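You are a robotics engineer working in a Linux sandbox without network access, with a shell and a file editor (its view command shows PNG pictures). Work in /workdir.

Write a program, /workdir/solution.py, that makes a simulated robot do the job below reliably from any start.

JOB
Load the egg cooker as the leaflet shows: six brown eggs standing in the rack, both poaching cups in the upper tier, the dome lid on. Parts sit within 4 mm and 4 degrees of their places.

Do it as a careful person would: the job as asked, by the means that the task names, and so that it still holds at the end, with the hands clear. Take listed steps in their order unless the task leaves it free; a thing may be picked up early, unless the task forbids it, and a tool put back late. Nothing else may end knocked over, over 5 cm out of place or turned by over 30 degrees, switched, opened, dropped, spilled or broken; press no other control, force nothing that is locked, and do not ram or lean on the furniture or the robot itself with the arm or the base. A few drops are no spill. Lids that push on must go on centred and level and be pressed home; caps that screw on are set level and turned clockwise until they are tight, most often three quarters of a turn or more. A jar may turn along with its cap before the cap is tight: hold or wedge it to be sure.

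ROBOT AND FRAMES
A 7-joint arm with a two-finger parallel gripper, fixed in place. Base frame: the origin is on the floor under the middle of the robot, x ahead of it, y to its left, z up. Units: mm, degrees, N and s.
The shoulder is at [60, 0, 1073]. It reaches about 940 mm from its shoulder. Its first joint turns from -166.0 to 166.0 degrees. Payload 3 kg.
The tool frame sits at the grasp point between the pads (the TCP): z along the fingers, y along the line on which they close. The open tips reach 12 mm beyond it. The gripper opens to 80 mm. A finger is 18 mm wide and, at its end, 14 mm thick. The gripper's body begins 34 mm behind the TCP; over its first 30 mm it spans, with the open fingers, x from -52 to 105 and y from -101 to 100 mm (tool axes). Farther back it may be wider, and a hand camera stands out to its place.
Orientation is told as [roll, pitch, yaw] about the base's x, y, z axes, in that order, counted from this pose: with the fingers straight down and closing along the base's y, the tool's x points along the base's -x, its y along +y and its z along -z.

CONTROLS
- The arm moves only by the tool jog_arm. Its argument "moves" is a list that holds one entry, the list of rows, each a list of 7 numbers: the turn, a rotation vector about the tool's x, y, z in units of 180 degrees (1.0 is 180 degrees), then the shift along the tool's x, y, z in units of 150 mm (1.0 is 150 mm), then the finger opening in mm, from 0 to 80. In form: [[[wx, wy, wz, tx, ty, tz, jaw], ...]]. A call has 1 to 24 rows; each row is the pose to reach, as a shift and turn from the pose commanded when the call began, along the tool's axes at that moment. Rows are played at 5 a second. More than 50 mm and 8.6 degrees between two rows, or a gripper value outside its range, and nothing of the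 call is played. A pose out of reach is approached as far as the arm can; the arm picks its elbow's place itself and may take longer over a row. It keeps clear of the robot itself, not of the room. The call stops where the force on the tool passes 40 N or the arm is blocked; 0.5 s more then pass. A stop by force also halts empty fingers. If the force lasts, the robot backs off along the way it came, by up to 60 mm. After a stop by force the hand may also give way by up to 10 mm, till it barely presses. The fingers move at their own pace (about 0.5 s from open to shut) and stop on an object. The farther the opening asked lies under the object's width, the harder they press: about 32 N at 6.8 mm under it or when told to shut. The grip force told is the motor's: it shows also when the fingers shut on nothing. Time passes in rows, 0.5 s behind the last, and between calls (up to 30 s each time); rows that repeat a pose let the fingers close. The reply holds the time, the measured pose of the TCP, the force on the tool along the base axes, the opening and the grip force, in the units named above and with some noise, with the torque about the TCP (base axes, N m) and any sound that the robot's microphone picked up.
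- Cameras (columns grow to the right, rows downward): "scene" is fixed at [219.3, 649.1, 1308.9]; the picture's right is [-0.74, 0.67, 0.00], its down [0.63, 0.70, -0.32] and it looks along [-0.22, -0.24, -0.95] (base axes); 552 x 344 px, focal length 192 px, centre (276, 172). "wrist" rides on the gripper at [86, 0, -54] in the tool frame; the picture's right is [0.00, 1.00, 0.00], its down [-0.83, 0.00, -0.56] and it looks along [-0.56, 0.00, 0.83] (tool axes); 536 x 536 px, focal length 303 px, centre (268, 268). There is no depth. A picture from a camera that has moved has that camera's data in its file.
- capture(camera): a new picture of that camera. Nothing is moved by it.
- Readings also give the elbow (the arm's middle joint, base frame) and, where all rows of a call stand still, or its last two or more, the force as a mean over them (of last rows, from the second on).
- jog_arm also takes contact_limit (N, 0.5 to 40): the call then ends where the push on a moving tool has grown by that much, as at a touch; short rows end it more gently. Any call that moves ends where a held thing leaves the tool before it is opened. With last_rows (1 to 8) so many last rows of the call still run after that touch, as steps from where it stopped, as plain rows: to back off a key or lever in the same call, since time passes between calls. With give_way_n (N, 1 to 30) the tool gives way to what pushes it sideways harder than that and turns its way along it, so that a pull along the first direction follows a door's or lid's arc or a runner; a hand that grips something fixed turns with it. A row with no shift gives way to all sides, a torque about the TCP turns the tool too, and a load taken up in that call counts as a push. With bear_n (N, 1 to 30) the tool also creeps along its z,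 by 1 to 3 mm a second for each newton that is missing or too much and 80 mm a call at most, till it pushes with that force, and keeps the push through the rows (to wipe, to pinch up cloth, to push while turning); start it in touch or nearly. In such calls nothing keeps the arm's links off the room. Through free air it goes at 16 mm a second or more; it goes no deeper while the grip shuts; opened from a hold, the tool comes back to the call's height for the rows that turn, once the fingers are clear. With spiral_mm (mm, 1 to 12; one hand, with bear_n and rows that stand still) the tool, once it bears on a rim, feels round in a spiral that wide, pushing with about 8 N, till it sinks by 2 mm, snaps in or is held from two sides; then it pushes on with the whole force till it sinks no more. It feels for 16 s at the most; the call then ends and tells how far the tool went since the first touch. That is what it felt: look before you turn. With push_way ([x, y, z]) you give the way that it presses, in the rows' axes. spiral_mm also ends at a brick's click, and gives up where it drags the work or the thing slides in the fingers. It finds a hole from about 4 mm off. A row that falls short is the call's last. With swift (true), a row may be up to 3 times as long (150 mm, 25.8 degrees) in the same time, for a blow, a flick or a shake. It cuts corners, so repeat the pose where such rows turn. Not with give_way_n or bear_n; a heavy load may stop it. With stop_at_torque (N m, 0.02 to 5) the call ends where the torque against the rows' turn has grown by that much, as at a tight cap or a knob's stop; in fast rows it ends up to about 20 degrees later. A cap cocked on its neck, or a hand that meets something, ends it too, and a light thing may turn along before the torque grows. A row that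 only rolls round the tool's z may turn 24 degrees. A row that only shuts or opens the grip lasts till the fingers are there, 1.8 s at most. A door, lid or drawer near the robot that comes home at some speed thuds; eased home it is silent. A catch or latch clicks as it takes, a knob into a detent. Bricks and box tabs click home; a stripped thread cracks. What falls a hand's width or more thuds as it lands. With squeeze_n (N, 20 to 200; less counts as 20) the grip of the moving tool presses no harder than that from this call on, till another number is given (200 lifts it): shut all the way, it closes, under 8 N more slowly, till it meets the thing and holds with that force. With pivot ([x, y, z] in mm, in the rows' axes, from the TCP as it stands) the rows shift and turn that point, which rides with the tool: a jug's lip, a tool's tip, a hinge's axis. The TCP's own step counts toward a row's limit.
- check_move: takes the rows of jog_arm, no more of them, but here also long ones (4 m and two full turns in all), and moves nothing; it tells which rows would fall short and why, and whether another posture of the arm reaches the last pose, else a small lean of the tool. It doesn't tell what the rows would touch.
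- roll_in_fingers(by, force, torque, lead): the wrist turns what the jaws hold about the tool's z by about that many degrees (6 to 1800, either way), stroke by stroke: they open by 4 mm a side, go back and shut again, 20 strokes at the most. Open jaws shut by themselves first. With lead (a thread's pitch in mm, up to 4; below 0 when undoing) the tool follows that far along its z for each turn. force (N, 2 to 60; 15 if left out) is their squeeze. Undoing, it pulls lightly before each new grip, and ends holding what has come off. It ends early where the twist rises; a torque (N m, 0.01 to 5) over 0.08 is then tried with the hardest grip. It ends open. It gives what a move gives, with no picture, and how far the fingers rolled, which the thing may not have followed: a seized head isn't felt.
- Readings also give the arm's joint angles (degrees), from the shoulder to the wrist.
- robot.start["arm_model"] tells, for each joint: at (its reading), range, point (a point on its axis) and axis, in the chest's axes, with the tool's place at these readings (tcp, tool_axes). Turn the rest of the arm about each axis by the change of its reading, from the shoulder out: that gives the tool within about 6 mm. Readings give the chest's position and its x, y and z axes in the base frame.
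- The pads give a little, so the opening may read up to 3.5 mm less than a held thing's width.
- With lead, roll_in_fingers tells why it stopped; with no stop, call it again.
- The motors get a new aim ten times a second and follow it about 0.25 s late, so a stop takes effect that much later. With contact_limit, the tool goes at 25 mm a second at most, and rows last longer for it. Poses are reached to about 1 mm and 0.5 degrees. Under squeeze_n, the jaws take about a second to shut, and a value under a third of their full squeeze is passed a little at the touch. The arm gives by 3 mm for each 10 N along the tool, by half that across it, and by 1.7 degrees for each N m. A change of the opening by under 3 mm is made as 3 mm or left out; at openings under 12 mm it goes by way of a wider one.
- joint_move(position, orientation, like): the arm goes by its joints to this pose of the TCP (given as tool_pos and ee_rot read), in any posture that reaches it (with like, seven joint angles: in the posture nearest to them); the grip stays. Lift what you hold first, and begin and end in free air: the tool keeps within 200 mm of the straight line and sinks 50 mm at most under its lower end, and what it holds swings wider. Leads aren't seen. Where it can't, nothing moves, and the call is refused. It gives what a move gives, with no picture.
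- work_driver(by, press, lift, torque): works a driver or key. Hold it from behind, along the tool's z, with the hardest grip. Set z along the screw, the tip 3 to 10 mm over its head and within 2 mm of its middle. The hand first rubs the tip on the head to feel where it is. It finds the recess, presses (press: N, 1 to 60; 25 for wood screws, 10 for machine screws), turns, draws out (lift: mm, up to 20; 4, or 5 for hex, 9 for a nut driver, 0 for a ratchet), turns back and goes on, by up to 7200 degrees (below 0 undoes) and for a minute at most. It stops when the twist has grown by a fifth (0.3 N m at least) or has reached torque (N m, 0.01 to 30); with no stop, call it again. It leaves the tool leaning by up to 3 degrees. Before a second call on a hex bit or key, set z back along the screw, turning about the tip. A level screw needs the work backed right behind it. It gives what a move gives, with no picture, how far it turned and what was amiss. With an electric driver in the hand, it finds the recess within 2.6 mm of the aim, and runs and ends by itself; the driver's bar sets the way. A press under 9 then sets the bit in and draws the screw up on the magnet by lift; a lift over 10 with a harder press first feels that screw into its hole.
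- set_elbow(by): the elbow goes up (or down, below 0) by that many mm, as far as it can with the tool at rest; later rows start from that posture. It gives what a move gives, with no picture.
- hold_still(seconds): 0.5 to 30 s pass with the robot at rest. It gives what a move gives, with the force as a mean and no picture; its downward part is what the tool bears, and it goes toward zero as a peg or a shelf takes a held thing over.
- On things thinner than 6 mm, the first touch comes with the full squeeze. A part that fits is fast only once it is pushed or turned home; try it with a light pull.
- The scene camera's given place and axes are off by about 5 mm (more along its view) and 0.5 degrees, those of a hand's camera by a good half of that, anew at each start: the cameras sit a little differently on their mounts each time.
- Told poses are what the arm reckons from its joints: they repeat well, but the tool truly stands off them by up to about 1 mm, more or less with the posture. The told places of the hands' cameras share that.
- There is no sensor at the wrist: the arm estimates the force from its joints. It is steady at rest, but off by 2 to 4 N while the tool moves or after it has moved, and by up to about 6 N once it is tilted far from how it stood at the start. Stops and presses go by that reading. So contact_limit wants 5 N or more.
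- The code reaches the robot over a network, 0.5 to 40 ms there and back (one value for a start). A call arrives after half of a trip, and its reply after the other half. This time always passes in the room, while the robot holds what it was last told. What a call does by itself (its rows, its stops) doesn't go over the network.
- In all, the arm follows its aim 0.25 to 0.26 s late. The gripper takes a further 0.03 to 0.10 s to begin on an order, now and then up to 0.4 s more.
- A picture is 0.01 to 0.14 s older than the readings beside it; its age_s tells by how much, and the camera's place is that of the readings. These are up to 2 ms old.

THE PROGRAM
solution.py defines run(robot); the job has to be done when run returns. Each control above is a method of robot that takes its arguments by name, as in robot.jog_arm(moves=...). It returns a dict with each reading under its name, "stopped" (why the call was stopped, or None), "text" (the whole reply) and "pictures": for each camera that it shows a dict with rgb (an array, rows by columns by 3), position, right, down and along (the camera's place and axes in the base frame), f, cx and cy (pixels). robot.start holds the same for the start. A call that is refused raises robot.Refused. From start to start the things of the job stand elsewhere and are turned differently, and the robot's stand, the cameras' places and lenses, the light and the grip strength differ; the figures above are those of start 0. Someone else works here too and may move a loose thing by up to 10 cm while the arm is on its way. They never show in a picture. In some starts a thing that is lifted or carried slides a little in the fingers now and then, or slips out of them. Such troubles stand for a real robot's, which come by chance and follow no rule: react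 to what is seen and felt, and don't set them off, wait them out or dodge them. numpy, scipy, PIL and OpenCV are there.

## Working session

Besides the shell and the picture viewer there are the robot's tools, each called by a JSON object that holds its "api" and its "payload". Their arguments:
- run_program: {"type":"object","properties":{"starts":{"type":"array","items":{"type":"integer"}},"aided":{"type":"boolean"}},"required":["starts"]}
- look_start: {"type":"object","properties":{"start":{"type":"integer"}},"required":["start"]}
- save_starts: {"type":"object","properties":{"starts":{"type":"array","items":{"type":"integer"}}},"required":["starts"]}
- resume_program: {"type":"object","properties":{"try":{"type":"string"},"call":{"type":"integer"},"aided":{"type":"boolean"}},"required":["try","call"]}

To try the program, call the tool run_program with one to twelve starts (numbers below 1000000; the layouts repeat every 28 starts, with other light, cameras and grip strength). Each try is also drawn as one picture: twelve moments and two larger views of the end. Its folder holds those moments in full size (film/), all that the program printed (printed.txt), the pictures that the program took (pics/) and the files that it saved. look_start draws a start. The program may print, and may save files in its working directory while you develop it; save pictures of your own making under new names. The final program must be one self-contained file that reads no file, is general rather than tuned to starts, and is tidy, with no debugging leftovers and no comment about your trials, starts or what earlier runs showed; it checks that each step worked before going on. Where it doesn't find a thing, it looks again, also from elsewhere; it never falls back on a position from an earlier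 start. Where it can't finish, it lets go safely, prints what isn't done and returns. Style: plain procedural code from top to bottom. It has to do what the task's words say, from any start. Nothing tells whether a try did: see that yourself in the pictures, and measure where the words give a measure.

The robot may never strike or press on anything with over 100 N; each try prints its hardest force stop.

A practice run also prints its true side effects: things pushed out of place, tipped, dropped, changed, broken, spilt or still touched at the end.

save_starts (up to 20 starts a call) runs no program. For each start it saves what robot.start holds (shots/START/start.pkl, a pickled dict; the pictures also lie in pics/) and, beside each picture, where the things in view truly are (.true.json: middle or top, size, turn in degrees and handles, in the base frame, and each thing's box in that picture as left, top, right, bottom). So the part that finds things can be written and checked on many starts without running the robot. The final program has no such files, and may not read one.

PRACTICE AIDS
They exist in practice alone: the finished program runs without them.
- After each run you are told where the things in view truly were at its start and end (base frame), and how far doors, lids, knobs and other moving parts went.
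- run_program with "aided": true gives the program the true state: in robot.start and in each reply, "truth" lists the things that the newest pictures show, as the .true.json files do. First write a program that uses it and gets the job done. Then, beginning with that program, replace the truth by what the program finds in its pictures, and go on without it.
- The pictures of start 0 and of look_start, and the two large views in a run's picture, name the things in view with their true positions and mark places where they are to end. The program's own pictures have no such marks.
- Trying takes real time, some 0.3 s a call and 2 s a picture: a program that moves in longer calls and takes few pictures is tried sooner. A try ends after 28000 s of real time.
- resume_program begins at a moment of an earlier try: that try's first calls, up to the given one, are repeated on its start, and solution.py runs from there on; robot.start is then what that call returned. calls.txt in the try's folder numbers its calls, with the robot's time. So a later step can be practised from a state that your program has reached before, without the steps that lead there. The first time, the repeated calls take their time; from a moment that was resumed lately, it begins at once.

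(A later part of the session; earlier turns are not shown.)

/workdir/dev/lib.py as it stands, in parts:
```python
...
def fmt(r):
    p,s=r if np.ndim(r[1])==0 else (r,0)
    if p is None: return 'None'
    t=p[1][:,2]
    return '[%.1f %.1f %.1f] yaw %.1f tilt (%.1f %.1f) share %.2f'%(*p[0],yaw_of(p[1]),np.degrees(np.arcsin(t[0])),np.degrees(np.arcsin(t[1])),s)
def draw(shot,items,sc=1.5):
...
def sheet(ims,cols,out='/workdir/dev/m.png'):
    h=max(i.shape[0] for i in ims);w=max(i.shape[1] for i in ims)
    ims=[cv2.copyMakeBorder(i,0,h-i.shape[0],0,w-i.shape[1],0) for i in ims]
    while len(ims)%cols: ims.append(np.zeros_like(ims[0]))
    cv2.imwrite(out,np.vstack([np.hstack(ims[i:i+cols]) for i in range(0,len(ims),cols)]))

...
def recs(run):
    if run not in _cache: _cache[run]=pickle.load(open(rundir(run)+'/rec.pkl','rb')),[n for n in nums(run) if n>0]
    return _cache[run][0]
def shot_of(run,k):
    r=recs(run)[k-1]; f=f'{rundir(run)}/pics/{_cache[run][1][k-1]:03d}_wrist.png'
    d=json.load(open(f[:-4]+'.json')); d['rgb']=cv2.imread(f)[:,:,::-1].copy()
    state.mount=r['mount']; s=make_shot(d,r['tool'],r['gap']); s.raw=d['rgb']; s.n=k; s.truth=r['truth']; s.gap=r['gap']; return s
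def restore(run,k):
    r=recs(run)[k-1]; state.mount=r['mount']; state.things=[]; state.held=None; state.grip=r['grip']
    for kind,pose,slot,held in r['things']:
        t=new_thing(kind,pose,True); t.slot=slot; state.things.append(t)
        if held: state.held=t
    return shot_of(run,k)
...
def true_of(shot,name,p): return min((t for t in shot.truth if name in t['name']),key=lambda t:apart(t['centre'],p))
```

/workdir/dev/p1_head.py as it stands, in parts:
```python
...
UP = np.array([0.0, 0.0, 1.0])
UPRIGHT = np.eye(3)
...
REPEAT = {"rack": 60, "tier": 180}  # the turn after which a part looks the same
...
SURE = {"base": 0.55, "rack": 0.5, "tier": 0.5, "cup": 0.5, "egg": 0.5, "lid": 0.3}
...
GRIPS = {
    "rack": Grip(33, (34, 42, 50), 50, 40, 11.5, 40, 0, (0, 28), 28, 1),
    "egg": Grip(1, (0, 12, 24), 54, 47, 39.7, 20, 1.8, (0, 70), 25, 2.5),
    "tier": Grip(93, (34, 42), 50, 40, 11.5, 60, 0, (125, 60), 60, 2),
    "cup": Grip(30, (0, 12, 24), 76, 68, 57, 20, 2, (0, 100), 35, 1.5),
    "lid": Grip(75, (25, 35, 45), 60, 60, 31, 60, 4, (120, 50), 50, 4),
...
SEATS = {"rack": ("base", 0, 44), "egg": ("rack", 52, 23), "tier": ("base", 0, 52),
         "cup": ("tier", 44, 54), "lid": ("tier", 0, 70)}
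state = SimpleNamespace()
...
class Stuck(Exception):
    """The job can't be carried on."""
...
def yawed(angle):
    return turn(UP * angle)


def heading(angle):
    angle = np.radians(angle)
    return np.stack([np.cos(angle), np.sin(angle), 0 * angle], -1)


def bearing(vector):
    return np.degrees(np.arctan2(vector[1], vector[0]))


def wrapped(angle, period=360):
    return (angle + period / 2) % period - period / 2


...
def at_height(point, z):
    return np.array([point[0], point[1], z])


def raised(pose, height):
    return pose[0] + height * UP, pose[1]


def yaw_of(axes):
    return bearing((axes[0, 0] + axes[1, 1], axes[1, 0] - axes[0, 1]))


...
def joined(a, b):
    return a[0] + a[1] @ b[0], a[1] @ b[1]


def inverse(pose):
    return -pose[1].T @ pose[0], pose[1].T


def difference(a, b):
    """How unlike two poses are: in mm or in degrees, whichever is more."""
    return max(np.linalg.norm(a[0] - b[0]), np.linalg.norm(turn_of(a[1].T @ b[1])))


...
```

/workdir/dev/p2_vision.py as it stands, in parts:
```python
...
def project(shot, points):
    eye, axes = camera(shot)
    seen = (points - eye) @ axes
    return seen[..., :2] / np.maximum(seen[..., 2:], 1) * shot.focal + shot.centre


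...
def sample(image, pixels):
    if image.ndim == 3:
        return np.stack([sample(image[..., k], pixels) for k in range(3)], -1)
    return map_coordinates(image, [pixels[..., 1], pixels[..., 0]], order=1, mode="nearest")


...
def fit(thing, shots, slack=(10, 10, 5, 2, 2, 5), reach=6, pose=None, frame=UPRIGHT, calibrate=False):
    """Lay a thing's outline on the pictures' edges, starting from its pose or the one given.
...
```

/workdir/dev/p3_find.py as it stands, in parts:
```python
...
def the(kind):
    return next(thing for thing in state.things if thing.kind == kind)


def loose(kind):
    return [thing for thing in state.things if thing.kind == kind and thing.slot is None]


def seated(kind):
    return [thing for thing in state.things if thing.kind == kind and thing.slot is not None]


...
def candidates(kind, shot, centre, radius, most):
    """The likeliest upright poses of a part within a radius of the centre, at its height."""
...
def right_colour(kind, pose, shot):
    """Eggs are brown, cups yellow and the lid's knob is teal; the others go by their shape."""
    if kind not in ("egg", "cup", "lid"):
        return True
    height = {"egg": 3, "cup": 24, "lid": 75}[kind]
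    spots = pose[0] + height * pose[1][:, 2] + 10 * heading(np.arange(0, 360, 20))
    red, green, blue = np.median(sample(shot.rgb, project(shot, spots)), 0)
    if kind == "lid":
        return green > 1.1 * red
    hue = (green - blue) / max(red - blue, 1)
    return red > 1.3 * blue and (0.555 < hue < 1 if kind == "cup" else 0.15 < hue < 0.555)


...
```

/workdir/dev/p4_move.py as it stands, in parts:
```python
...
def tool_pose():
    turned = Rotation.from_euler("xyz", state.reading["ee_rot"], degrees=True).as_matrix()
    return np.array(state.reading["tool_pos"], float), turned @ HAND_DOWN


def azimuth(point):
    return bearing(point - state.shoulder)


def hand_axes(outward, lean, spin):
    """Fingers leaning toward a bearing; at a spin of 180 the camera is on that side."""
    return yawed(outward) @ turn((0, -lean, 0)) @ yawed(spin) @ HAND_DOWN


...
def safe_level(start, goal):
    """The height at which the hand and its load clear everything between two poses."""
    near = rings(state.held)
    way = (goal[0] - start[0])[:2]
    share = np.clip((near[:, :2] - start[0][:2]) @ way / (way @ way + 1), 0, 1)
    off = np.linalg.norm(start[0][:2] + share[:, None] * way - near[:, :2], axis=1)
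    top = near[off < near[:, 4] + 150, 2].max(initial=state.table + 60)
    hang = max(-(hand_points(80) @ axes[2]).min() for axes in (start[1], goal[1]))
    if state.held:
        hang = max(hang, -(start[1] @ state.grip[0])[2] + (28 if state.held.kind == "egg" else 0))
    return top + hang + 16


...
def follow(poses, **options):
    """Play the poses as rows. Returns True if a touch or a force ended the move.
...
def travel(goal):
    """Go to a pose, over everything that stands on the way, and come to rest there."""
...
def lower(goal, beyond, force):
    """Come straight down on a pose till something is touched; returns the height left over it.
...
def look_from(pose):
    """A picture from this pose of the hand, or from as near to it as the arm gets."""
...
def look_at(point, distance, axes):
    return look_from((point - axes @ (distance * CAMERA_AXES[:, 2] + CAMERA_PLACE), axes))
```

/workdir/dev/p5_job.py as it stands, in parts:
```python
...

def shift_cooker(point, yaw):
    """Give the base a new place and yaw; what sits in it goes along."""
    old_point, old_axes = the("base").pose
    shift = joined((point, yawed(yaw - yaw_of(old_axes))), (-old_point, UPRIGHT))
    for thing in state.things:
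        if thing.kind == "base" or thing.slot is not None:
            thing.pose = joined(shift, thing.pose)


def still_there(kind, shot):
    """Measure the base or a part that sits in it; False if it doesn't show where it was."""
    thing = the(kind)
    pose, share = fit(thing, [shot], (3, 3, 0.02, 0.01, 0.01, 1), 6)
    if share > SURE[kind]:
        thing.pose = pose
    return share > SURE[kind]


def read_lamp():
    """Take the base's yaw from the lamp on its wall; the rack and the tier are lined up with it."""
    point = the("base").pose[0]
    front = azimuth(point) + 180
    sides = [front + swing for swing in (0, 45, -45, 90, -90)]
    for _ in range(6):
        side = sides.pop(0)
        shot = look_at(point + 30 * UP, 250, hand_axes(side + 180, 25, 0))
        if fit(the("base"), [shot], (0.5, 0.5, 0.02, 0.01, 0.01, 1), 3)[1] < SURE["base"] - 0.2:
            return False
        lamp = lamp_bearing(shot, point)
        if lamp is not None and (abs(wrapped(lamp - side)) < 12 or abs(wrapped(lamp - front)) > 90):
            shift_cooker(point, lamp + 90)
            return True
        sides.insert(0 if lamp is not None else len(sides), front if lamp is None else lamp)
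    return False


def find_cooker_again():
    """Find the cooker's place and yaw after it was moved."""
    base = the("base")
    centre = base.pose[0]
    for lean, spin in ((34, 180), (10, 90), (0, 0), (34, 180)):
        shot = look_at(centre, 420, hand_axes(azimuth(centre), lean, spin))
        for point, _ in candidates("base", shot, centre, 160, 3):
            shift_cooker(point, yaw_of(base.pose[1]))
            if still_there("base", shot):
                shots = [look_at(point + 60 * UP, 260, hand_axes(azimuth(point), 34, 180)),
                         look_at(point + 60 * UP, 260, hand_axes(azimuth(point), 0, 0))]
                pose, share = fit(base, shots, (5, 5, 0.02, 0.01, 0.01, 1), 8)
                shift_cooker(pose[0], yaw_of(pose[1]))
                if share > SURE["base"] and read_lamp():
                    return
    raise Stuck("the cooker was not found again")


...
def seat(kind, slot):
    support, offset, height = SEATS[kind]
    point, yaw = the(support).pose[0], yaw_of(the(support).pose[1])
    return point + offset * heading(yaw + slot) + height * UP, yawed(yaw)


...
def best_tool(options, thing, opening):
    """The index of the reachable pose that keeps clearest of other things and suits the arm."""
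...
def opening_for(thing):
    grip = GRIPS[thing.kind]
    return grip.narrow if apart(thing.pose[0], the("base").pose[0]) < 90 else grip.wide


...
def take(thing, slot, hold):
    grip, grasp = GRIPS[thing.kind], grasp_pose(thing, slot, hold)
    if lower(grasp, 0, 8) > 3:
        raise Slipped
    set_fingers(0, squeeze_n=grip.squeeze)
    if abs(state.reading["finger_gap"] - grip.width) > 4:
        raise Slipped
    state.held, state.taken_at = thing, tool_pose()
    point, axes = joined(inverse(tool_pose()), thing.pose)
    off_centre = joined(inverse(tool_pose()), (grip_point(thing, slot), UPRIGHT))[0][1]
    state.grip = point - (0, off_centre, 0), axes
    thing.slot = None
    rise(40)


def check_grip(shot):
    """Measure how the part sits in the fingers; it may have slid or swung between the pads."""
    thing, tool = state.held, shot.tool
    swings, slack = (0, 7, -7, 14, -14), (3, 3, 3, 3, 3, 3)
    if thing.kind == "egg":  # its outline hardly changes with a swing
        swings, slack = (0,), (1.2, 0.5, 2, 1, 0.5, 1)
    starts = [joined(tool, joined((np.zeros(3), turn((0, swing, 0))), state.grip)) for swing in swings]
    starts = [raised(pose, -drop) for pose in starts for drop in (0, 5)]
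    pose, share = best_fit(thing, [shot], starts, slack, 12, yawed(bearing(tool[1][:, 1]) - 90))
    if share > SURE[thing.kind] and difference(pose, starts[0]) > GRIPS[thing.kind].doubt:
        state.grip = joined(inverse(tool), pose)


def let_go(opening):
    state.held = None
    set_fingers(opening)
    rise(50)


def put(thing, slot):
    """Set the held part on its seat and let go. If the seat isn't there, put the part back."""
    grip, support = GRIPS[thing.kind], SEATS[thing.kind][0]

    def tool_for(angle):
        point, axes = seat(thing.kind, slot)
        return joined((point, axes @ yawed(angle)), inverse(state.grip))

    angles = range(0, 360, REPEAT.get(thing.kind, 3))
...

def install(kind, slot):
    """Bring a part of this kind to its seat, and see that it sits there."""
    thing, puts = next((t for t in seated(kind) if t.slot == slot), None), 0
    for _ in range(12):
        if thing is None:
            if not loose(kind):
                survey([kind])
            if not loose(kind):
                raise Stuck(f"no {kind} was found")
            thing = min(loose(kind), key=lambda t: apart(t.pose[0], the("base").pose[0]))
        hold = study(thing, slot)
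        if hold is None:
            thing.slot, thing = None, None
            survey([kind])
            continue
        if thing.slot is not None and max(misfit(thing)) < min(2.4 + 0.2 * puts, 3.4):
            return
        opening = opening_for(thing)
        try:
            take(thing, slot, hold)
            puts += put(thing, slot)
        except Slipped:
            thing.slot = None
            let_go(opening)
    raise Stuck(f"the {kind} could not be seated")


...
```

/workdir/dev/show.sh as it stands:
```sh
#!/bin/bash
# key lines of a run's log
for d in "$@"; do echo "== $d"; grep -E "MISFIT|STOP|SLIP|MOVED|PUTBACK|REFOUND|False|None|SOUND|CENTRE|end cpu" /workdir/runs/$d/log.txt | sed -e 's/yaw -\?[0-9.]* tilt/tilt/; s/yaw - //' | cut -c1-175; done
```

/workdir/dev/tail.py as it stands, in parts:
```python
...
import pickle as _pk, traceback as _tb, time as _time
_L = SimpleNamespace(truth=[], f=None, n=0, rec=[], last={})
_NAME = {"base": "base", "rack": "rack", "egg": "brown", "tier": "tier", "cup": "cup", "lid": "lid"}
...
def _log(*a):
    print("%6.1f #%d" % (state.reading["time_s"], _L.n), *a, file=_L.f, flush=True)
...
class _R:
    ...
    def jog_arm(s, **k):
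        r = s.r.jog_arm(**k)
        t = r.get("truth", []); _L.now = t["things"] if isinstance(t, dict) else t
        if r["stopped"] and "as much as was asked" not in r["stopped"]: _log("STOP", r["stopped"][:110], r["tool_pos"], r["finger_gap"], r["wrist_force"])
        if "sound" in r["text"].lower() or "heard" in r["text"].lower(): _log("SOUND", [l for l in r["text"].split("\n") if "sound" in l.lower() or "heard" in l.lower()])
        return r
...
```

```bash
cd /workdir; awk '/inspect cup/{p=1} p' runs/017_start11/log.txt | cut -c1-190; echo; awk '/study tier/{p=1} p' runs/017_start12/log.txt | cut -c1-190; for s in 9 10 11 12 13 14 15 16; do echo == $s; grep -E "STOP|SLIP|MOVED|PUTBACK|REFOUND|None|SOUND|CENTRE" runs/017_start$s/log.txt | cut -c1-190; grep -E "inspect (egg|rack)" runs/017_start$s/log.txt | tail -7 | sed -e 's/.*truetilt/tt/' | tr '\n' ';'; echo; grep -c "study egg.*MISFIT" runs/017_start$s/log.txt;  done
```

```text
 674.6 #100 inspect cup 0 [360.3 634.2 846.1] yaw 65.5 tilt(0.2 0.1) ERR (0.3 -0.8 0.6) yaw - truetilt 0 MISFIT 1.2 0.2
 674.6 #100 inspect cup 180 [425.2 574.9 846.2] yaw 62.4 tilt(-0.1 0.1) ERR (0.2 -0.1 0.7) yaw - truetilt 0 MISFIT 1.2 0.2
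 687.7 #102 study lid 0 (40, 25) [646.9 515.8 749.1] yaw -0.0 tilt(0.2 -0.2) ERR (0.1 -0.3 1.1) yaw - truetilt 0 share 0.57 
 692.8 #102   lower -0.2 [-0.1 -0.4 -0.2] [-0.3, 0.3, -0.3] spin 179
 700.6 #103   support tier True [392.9 603.2 792.0] yaw 137.7 tilt(-0.1 0.1) ERR (-0.2 -0.7 0.5) yaw -0.3 truetilt 0 share 1.00
 703.1 #104   grip lid [-27.4  -0.5  65.5] [394.4 605.6 916.0] yaw 20.5 tilt(-0.5 -4.1) ERR (-1.9 -6.3 19.9) yaw - truetilt 7 share 0.42 gap 28.2
 703.1 #104   support tier False [392.9 603.2 792.0] yaw 137.7 tilt(-0.1 0.1) ERR (0.8 1.3 0.5) yaw 0.7 truetilt 0 share 0.00
 706.0 #105   grip lid [-27.4  -0.5  65.5] [393.2 603.4 912.1] yaw 20.5 tilt(0.0 -0.2) ERR (-1.8 -4.7 20.1) yaw - truetilt 3 share 0.41 gap 28.2
 706.0 #105   support tier False [392.9 603.2 792.0] yaw 137.7 tilt(-0.1 0.1) ERR (0.8 1.3 0.5) yaw 0.7 truetilt 0 share 0.00
 710.9 #105   lower 24.0 [ 0.2  1.1 24. ] [-2.3, -1.9, -0.7] spin 180
 712.0 #106   grip lid [-30.2  -1.3  65. ] [390.3 599.9 911.2] yaw 20.2 tilt(2.9 6.6) ERR (0.4 0.7 19.9) yaw - truetilt 2 share 0.50 gap 28.2
 712.0 #106   support tier False [392.9 603.2 792.0] yaw 137.7 tilt(-0.1 0.1) ERR (0.8 1.3 0.5) yaw -0.3 truetilt 0 share 0.00
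 715.1 #107   grip lid [-30.2  -1.3  65. ] [393.1 603.0 912.0] yaw 20.5 tilt(-0.2 -0.1) ERR (-1.0 -1.0 20.0) yaw - truetilt 6 share 0.42 gap 28.2
 715.1 #107   support tier False [392.9 603.2 792.0] yaw 137.7 tilt(-0.1 0.1) ERR (0.8 1.3 0.5) yaw -0.3 truetilt 0 share 0.00
 719.5 #107   lower 20.3 [ 0.2 -0.1 20.3] [-1.1, -0.1, -0.8] spin 180
 720.6 #108   grip lid [-34.7  -1.7  63.3] [389.1 598.5 911.1] yaw 20.9 tilt(4.1 4.4) ERR (1.1 0.7 19.9) yaw - truetilt 0 share 0.45 gap 27.9
 720.6 #108   support tier False [392.9 603.2 792.0] yaw 137.7 tilt(-0.1 0.1) ERR (0.8 1.3 0.5) yaw -0.3 truetilt 0 share 0.00
 728.6 #108   lower 16.9 [ 0.   0.  16.9] [-0.3, -0.9, 0.8] spin 179
 731.9 #108 PUTBACK
 739.0 #110   support base True [394.0 602.4 739.4] yaw -42.1 tilt(-0.0 -0.0) ERR (1.0 -0.6 -0.6) yaw -0.1 truetilt 0 share 0.93
 752.3 #113   support base True [394.0 602.2 739.4] yaw -42.1 tilt(-0.0 -0.0) ERR (1.0 -0.8 -0.6) yaw -0.1 truetilt 0 share 0.64
 777.0 #116 end cpu 69

 572.6 #86 study tier 0 (35, 34) [521.8 358.8 747.7] yaw 152.4 tilt(-0.0 0.1) ERR (-0.3 -0.1 0.2) yaw 0.4 truetilt 0 share 0.97 
 579.5 #86   lower -0.3 [ 0.4  0.3 -0.3] [-0.7, -1.2, -0.3] spin 177
 586.1 #87   support base True [403.2 589.8 739.4] yaw -25.5 tilt(0.0 -0.0) ERR (0.3 -0.2 -0.6) yaw 0.5 truetilt 0 share 1.00
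 588.0 #88   grip tier [-52.   0.  77.] [402.9 590.5 849.9] yaw 154.5 tilt(0.1 -0.1) ERR (-0.1 0.4 -0.6) yaw -0.5 truetilt 0 share 0.87 gap 11.5
 588.0 #88   support base False [403.2 589.8 739.4] yaw -25.5 tilt(0.0 -0.0) ERR (0.3 -0.2 -0.6) yaw 0.5 truetilt 0 share 0.00
 593.4 #88   lower 0.3 [-0.3 -0.1  0.3] [1.2, 0.0, 2.2] spin 157
 606.5 #90 study tier 0 (60, 34) [402.5 589.8 791.8] yaw 154.4 tilt(0.1 -0.1) ERR (-0.4 -0.2 0.3) yaw 0.4 truetilt 0 share 0.87 MISFIT 0.8 0.1
 647.4 #99 survey ['cup'] [('cup', [612.0, 225.0, 747.0])]
 656.7 #101 study cup 0 (245, 0) [611.2 223.4 748.1] yaw -0.0 tilt(0.6 0.3) ERR (0.4 -0.5 0.6) yaw - truetilt 0 share 1.00 
 661.8 #101   lower 0.2 [-0.1 -0.1  0.2] [0.8, -0.8, 0.6] spin 43
 671.4 #102   support tier True [402.6 589.7 791.8] yaw 154.5 tilt(0.1 -0.1) ERR (-0.3 -0.4 0.3) yaw 0.5 truetilt 0 share 0.81
 673.0 #103   grip cup [-0.2  0.1 30.1] [362.7 608.4 881.7] yaw 88.5 tilt(0.0 0.1) ERR (0.7 -0.6 0.2) yaw - truetilt 1 share 0.90 gap 57.4
 673.0 #103   support tier True [402.6 589.6 791.8] yaw 154.4 tilt(0.1 -0.1) ERR (-0.3 -0.4 0.3) yaw 0.4 truetilt 0 share 0.63
 677.7 #103   lower 0.5 [0.3 0.  0.5] [0.8, -0.3, 0.2] spin 90
 691.7 #105 study cup 0 (335, 0) [362.4 608.8 845.4] yaw 88.5 tilt(0.9 -0.9) ERR (-0.4 0.6 -0.1) yaw - truetilt 0 share 0.82 MISFIT 0.6 1.3
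 700.0 #106 study cup 180 None [685.1 291.0 747.6] yaw -0.0 tilt(0.0 0.0) ERR (0.1 0.0 0.1) yaw - truetilt 0 share 0.82 
 750.5 #115 survey ['cup'] [('cup', [362.0, 609.0, 845.0])]
 791.7 #124 survey ['cup'] [('cup', [362.0, 609.0, 845.0])]
 794.5 #124 end cpu 73
== 9
tt 0 MISFIT 1.8 0.3;tt 2 MISFIT 0.4 1.9;tt 2 MISFIT 0.1 1.2;tt 2 MISFIT 0.6 2.5;tt 2 MISFIT 0.6 1.3;tt 1 MISFIT 0.3 1.6;tt 1 MISFIT 0.3 0.9;
6
== 10
tt 0 MISFIT 1.5 0.2;tt 1 MISFIT 0.5 0.5;tt 2 MISFIT 0.2 1.1;tt 2 MISFIT 0.3 1.4;tt 1 MISFIT 0.3 0.9;tt 1 MISFIT 0.4 1.0;tt 0 MISFIT 0.1 1.2;
6
== 11
 731.9 #108 PUTBACK
tt 0 MISFIT 1.1 0.9;tt 1 MISFIT 0.4 1.5;tt 1 MISFIT 0.6 1.3;tt 2 MISFIT 0.2 1.3;tt 1 MISFIT 0.5 0.2;tt 1 MISFIT 0.4 1.0;tt 1 MISFIT 0.1 1.6;
6
== 12
 107.4 #18 MOVED? egg rack [246.0, 839.0, 773.0] -32.0 0 30
 700.0 #106 study cup 180 None [685.1 291.0 747.6] yaw -0.0 tilt(0.0 0.0) ERR (0.1 0.0 0.1) yaw - truetilt 0 share 0.82 
tt 0 MISFIT 0.8 0.4;tt 1 MISFIT 0.1 1.6;tt 1 MISFIT 0.3 0.8;tt 0 MISFIT 0.1 1.1;tt 3 MISFIT 0.2 2.6;tt 2 MISFIT 0.3 1.4;tt 2 MISFIT 0.4 2.0;
6
== 13
tt 0 MISFIT 1.4 1.1;tt 2 MISFIT 0.6 1.2;tt 2 MISFIT 0.3 1.3;tt 1 MISFIT 0.4 0.9;tt 0 MISFIT 0.3 1.3;tt 2 MISFIT 0.2 1.7;tt 2 MISFIT 0.5 1.4;
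6
== 14
 641.8 #94 MOVED? poaching cup [617.0, 301.0, 762.0] -49.0 0 40
tt 0 MISFIT 1.1 0.2;tt 3 MISFIT 0.4 1.3;tt 3 MISFIT 0.6 2.4;tt 1 MISFIT 0.2 0.9;tt 2 MISFIT 0.4 1.5;tt 1 MISFIT 0.2 0.5;tt 2 MISFIT 0.3 2.0;
6
== 15
 634.6 #94 CENTRE RACK
tt 0 MISFIT 1.1 0.4;tt 1 MISFIT 0.6 1.1;tt 1 MISFIT 0.2 1.2;tt 1 MISFIT 0.5 1.5;tt 2 MISFIT 0.4 2.7;tt 1 MISFIT 0.4 1.3;tt 2 MISFIT 0.3 2.2;
8
== 16
  16.3 #2 MOVED? egg cooker base [399.0, 615.0, 770.0] -52.0 0 54
  18.3 #3 MOVED? egg cooker base [432.0, 644.0, 770.0] -52.0 0 44
tt 0 MISFIT 1.7 0.4;tt 1 MISFIT 0.2 1.4;tt 1 MISFIT 0.2 1.5;tt 2 MISFIT 0.3 1.3;tt 1 MISFIT 0.2 0.9;tt 1 MISFIT 0.2 0.8;tt 3 MISFIT 0.3 2.1;
6
```

```bash
cd /workdir; python - <<'E'
exec(open('/workdir/dev/lib.py').read())
ims=[]
for k in (103,104,108,111,114):
    s=restore('017_start11',k)
    ims.append(draw(s,[(t,joined(s.tool,state.grip)) for t in state.things if t is state.held]+[(the('base'),the('base').pose)],1.2))
    print(k,s.tool[0],s.gap,[(t['name'],t['centre'],t['tilt']) for t in s.truth if 'lid' in t['name']])
s=restore('017_start12',106); ims.append(draw(s,[(t,t.pose) for t in loose('cup')],1.2))
p=loose('cup')[0].pose
spots = p[0] + 24*UP + 10 * heading(np.arange(0, 360, 20))
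r,g,b=np.median(sample(s.rgb, project(s, spots)), 0); print(r,g,b,(g-b)/(r-b))
sheet(ims,3)
E
```

```text
103 [334.4 498.3 987.9] 28.2 [('dome lid', [336.0, 500.0, 938.0], 1)]
104 [392.9 603.1 986.9] 28.2 [('dome lid', [396.0, 609.0, 937.0], 7)]
108 [389.7 599.2 983.3] 27.9 [('dome lid', [391.0, 601.0, 932.0], 0)]
111 [373.8 567.3 966.7] 59.7 [('dome lid', [649.0, 517.0, 789.0], 0)]
114 [377.1 569.9 966.3] 59.7 [('dome lid', [649.0, 517.0, 789.0], 0)]
65.11321 36.432182 6.431555 0.5112437
```

View /workdir/dev/m.png

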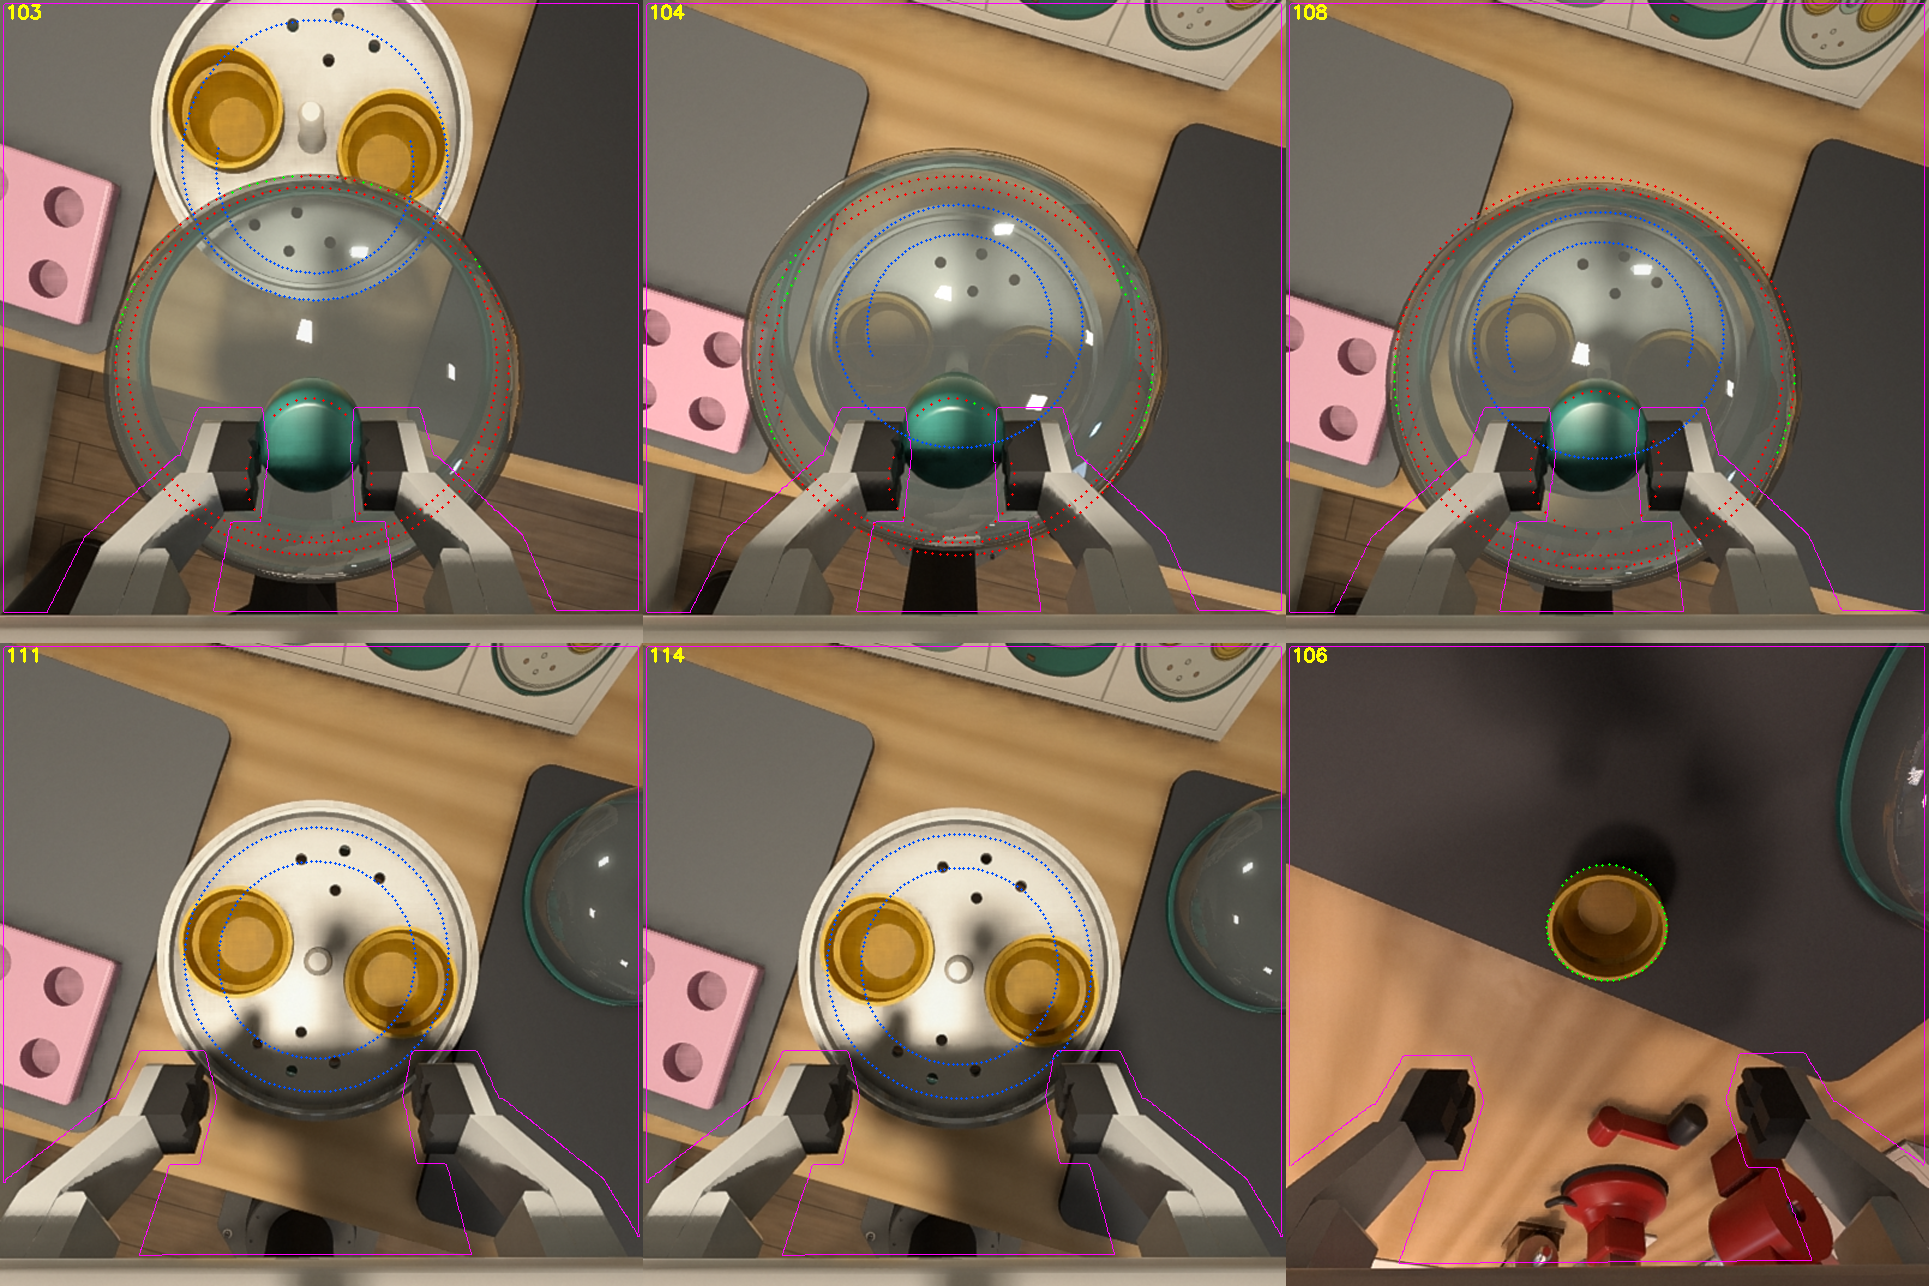

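```bash
cd /workdir; awk '$0 ~ /69[0-9]\.|70[0-4]\./' runs/017_start11/calls.txt | cut -c1-200 | tail -14; cat > dev/e2.py <<'E'
exec(open('/workdir/dev/lib.py').read())
for d in sorted(glob.glob('/workdir/runs/01[5-7]_*')):
    run=os.path.basename(d); R=recs(run); C={'egg':[],'cup':[],'lid':[]}
    for k in range(6,len(R)+1,3):
        r=R[k-1]
        if any(h for *_,h in r['things']): continue
        s=shot_of(run,k)
        for t in s.truth:
            kind='egg' if 'brown' in t['name'] else 'cup' if 'cup' in t['name'] else 'lid' if 'lid' in t['name'] else None
            if not kind or t['centre'][2]>795: continue
            spots=np.array(t['centre'])+{'egg':3,'cup':10,'lid':34}[kind]*UP+10*heading(np.arange(0,360,20))
            px=project(s,spots)
            if sample(s.clear,px).min()<1: continue
            C[kind].append(np.median(sample(s.rgb,px),0))
    o=run
    for kind in C:
        c=np.array(C[kind]); r,g,b=c.T
        if kind=='lid': o+=' | lid g/r %s'%np.percentile(g/r,[0,10,50]).round(2); continue
        o+=' | %s %d hue %s y %s r/b %.1f'%(kind,len(c),np.percentile((g-b)/(r-b),[5,50,95]).round(2),np.percentile((g+5)**2/(r+5)/(b+5),[5,50,95]).round(2),np.percentile(r/b,5))
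    print(o)
E
export OMP_NUM_THREADS=1 OPENBLAS_NUM_THREADS=1; python dev/e2.py
```

```text
359 691.3 s jog_arm
360 692.8 s jog_arm
361 694.8 s jog_arm
362 696.5 s jog_arm
363 700.6 s jog_arm
364 700.6 s capture
365 703.1 s jog_arm
366 703.2 s capture
015_start3 | egg 25 hue [0.36 0.4  0.43] y [0.95 1.02 1.06] r/b 2.5 | cup 13 hue [0.64 0.66 0.67] y [1.02 5.01 5.96] r/b 1.1 | lid g/r [1.99 2.   2.09]
015_start4 | egg 25 hue [0.38 0.41 0.44] y [0.99 1.05 1.1 ] r/b 2.5 | cup 10 hue [0.62 0.65 0.69] y [1.14 5.26 6.04] r/b 1.5 | lid g/r [1.64 1.9  2.05]
015_start5 | egg 16 hue [0.37 0.42 0.44] y [0.95 1.03 1.08] r/b 2.3 | cup 16 hue [-0.03  0.68  0.75] y [1.   4.61 5.15] r/b 1.0 | lid g/r [1.95 1.97 2.12]
015_start6 | egg 24 hue [0.4  0.44 0.49] y [0.99 1.03 1.08] r/b 1.9 | cup 15 hue [0.68 0.69 2.3 ] y [1.06 3.87 4.4 ] r/b 1.0 | lid g/r [2.24 2.26 2.3 ]Traceback (most recent call last):
  File "/workdir/dev/e2.py", line 17, in <module>
    c=np.array(C[kind]); r,g,b=c.T
                         ^^^^^
ValueError: not enough values to unpack (expected 3, got 0)
```

```bash
cd /workdir; sed -i 's/        c=np.array(C\[kind\]); r,g,b=c.T/        if not C[kind]: continue\n        c=np.array(C[kind]); r,g,b=c.T/; s/range(6,len(R)+1,3)/range(6,len(R)+1,1)/; s/01\[5-7\]_/01[6-7]_/' dev/e2.py; export OMP_NUM_THREADS=1 OPENBLAS_NUM_THREADS=1; python dev/e2.py; ls shots | wc -l
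```

```text
016_start7 | egg 61 hue [0.39 0.43 0.48] y [1.   1.05 1.13] r/b 2.4 | cup 22 hue [0.64 0.67 1.01] y [1.02 3.6  6.03] r/b 1.0 | lid g/r [2.01 2.05 2.15]
016_start8 | egg 76 hue [0.39 0.44 0.48] y [0.97 1.04 1.1 ] r/b 2.0 | cup 15 hue [0.01 0.66 0.72] y [1.03 1.5  4.28] r/b 1.0 | lid g/r [2.19 2.21 2.31]
017_start10 | egg 55 hue [0.42 0.46 0.49] y [1.07 1.14 1.19] r/b 2.5 | cup 13 hue [0.57 0.68 0.74] y [1.08 4.01 5.83] r/b 1.4 | lid g/r [1.81 1.96 2.16]
017_start11 | egg 52 hue [0.38 0.41 0.45] y [0.99 1.07 1.14] r/b 2.7 | cup 13 hue [0.61 0.64 0.68] y [1.05 2.5  5.71] r/b 1.2 | lid g/r [1.93 1.97 2.12]
017_start12 | egg 73 hue [0.33 0.36 0.38] y [0.89 0.96 1.02] r/b 2.9 | cup 25 hue [0.38 0.53 0.59] y [0.96 2.47 4.43] r/b 1.3 | lid g/r [1.7  1.72 1.93]
017_start13 | egg 52 hue [0.35 0.39 0.43] y [0.93 1.   1.07] r/b 2.6 | cup 15 hue [0.53 0.61 0.74] y [1.02 2.48 5.39] r/b 1.1 | lid g/r [1.81 1.91 1.97]
017_start14 | egg 77 hue [0.39 0.42 0.45] y [0.98 1.03 1.07] r/b 2.1 | cup 20 hue [0.6  0.64 0.99] y [1.04 2.85 5.12] r/b 1.1 | lid g/r [1.99 2.01 2.12]
017_start15 | egg 61 hue [0.39 0.43 0.47] y [0.97 1.03 1.09] r/b 2.1 | cup 19 hue [-16.22   0.68  66.88] y [1.02 1.03 4.05] r/b 1.0 | lid g/r [2.14 2.2  2.26]
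017_start16 | egg 53 hue [0.38 0.43 0.46] y [0.99 1.07 1.14] r/b 2.6 | cup 13 hue [0.61 0.64 0.66] y [1.05 2.86 5.67] r/b 1.1 | lid g/r [0.91 1.51 2.06]
017_start9 | egg 62 hue [0.35 0.39 0.44] y [0.94 1.01 1.07] r/b 2.5 | cup 18 hue [0.55 0.6  0.64] y [1.02 1.43 5.43] r/b 1.1 | lid g/r [1.97 1.98 2.09]
28
```

```bash
cd /workdir; python - <<'E'
def rep(a,b):
    global s
    assert s.count(a)==1,(s.count(a),a)
    s=s.replace(a,b)
p='/workdir/dev/p3_find.py'; s=open(p).read()
rep('''    red, green, blue = np.median(sample(shot.rgb, project(shot, spots)), 0)
''','''    red, green, blue = np.median(sample(shot.rgb, project(shot, spots)), 0) + 5
''')
rep('''    hue = (green - blue) / max(red - blue, 1)
    return red > 1.3 * blue and (0.555 < hue < 1 if kind == "cup" else 0.15 < hue < 0.555)
''','''    yellow = green ** 2 / (red * blue)  # a warm or cool cast leaves this as it is
    return red > 1.3 * blue and (yellow > 1.45 if kind == "cup" else 0.7 < yellow < 1.45)
''')
open(p,'w').write(s)
p='/workdir/dev/p4_move.py'; s=open(p).read()
rep('''        hang = max(hang, -(start[1] @ state.grip[0])[2] + (28 if state.held.kind == "egg" else 0))
''','''        foot = -(start[1] @ state.grip[0])[2] + (28 if state.held.kind == "egg" else 0)
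        hang = max(hang, foot + 15)  # it may slide down on the way
''')
open(p,'w').write(s)
p='/workdir/dev/p5_job.py'; s=open(p).read()
a=s.index("def shift_cooker"); b=s.index("    for thing in state.things:",a)
s=s[:a]+'''def shift_cooker(part, point, yaw):
    """Give a part of the cooker a new place and yaw; the rest of it goes along."""
    spin = wrapped(yaw - yaw_of(part.pose[1]), REPEAT.get(part.kind, 360))
    shift = joined((at_height(point, 0), yawed(spin)), (-at_height(part.pose[0], 0), UPRIGHT))
'''+s[b:]
rep("shift_cooker(point, lamp + 90)",'shift_cooker(the("base"), point, lamp + 90)')
a=s.index("def find_cooker_again"); b=s.index('    raise Stuck("the cooker was not found again")')
s=s[:a]+'''def find_cooker_again():
    """Find the cooker's place and yaw after it was moved; once the tier is on, that is what shows."""
    part = (seated("tier") or [the("base")])[0]
    centre = part.pose[0]
    for lean, spin in ((34, 180), (10, 90), (0, 0), (34, 180)):
        shot = look_at(centre, 420, hand_axes(azimuth(centre), lean, spin))
        for point, axes in candidates(part.kind, shot, centre, 160, 3):
            shift_cooker(part, point, yaw_of(axes if part.kind == "tier" else part.pose[1]))
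            if still_there(part.kind, shot):
                shots = [look_at(point + 60 * UP, 260, hand_axes(azimuth(point), 34, 180)),
                         look_at(point + 60 * UP, 260, hand_axes(azimuth(point), 0, 0))]
                pose, share = fit(part, shots, (5, 5, 0.02, 0.01, 0.01, 2), 8)
                shift_cooker(part, pose[0], yaw_of(pose[1]))
                if share > SURE[part.kind] and (part.kind == "tier" or read_lamp()):
                    return
'''+s[b:]
rep('''    if share > SURE[kind]:
        thing.pose = pose
    return share > SURE[kind]
''','''    if share > SURE[kind]:
        thing.pose = pose
    return share > SURE[kind]
''')
rep('''    state.held, state.taken_at = thing, tool_pose()
''','''    state.held, state.taken_at, state.gap = thing, tool_pose(), state.reading["finger_gap"]
''')
rep('''    starts = [raised(pose, -drop) for pose in starts for drop in (0, 5)]
''','''    starts = [raised(pose, -drop) for drop in (0, 5, 10, 15) for pose in starts]
''')
a=s.index("def put(thing"); b=s.index("def install")
s=s[:a]+'''def slid_far():
    """A part that has slid to the fingers' tips lets them close a little further."""
    return state.reading["finger_gap"] < state.gap - 1.8


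def put(thing, slot):
    """Set the held part on its seat and let go. If that can't be done, put the part back."""
    grip, support = GRIPS[thing.kind], SEATS[thing.kind][0]

    def tool_for(angle):
        point, axes = seat(thing.kind, slot)
        return joined((point, axes @ yawed(angle)), inverse(state.grip))

    angles = range(0, 360, REPEAT.get(thing.kind, 3))
    angle = angles[best_tool([tool_for(a) for a in angles], thing, grip.narrow)]
    point, axes = raised(tool_for(angle), grip.outlook[1])
    back = heading(bearing(axes[:, 1]) - 90)
    seen = slid_far() or any(still_there(support, look_from((point + distance * back, axes)))
                             for distance in grip.outlook[0] + np.array([0, -40, 40]))
    for _ in range(4):
        if not seen or slid_far():
            break
        goal = tool_for(angle)
        shot = look_from(raised(goal, grip.hover))
        check_grip(shot)
        still_there(support, shot)
        if difference(goal, tool_for(angle)) < 3 and lower(tool_for(angle), 7, 6) < 3:
            follow([raised(state.aim, -grip.press)] * 3)
            thing.pose, thing.slot = joined(tool_pose(), state.grip), slot
            let_go(grip.narrow)
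            return True
    put_back()
    find_cooker_again()
    return False


def put_back():
    """Set the held part down where it was taken."""
    travel(raised(state.taken_at, 40))
    lower(state.taken_at, 7, 6)
    let_go(opening_for(state.held))


'''+s[b:]
open(p,'w').write(s)
p='/workdir/dev/tail.py'; s=open(p).read()
rep('''        if "sound" in''','''        if state.held and abs(r["finger_gap"] - getattr(_L, "gap", 0)) > 0.9 and _L.was is state.held: _log("GAP", state.held.kind, _L.gap, "->", r["finger_gap"], "from", state.aim[0].round(), "to", r["tool_pos"], "taken", state.taken_at[0].round())
        _L.gap, _L.was = r["finger_gap"], state.held
        if "sound" in''')
rep("last={})","last={}, was=None)")
open(p,'w').write(s)
E
sed -i 's/MISFIT|STOP/MISFIT|GAP|STOP/' dev/show.sh
cat > dev/sum.sh <<'E'
#!/bin/bash
# events and the last egg check of each run
for d in /workdir/runs/$1_*; do echo "== $(basename $d) eggchecks $(grep -c "study egg.*MISFIT" $d/log.txt) $(grep -E "inspect (egg|rack)" $d/log.txt | tail -7 | sed -e 's/.*truetilt \([0-9]*\) MISFIT \([0-9.]*\) \([0-9.]*\)/\1(\2,\3)/' | tr '\n' ' ') $(tail -1 $d/printed.txt)"; grep -E "GAP|STOP|SLIP|MOVED|PUTBACK|REFOUND|None|SOUND|CENTRE|lamp False" $d/log.txt | cut -c1-200; done
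E
chmod +x dev/sum.sh; dev/build.sh; export OMP_NUM_THREADS=1 OPENBLAS_NUM_THREADS=1; python - <<'E'
exec(open('/workdir/dev/lib.py').read())
for run,ks in (('017_start11',(103,104,108)),('016_start7',(107,)),('016_start8',(115,))):
  for k in ks:
    s=restore(run,k)
    if run[-2:]=='11': state.grip=recs(run)[102]['grip']
    t=state.held; p0=joined(s.tool,state.grip); t0=time.time()
    old=best_fit
    def best_fit(*a):
        r=old(*a); print('  share',r[1]); return r
    check_grip(s); best_fit=old
    p=joined(s.tool,state.grip); tr=true_of(s,'lid',p[0])
    print(k,fmt(p),p[0]+41*p[1][:,2]-tr['centre'],tr['tilt'],time.time()-t0)
E
```

```text
1110 solution.py
  share 0.6653696498054474
103 [335.9 496.7 897.3] yaw 20.5 tilt (-0.8 -0.6) share 0.00 [-0.70768275 -3.70395999  0.26459966] 1 1.2876651287078857
  share 0.6934865900383141
104 [398.2 612.6 895.1] yaw 20.5 tilt (-3.5 -6.3) share 0.00 [-0.23682382 -0.86509282 -1.17844082] 7 3.2168989181518555
  share 0.6115384615384616
108 [390.1 600.6 889.7] yaw 21.2 tilt (-0.2 -0.1) share 0.00 [-1.01230192 -0.44403202 -1.31036209] 0 2.8401246070861816
  share 0.5568181818181818
107 [362.0 584.7 911.2] yaw 22.8 tilt (-0.1 0.0) share 0.00 [0.91318905 0.68968143 1.17013278] 0 0.20419096946716309
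  share 0.6867924528301886
115 [356.7 601.4 912.4] yaw 24.8 tilt (0.2 -0.1) share 0.00 [0.80886441 0.38457086 1.36157909] 0 0.19644784927368164
```

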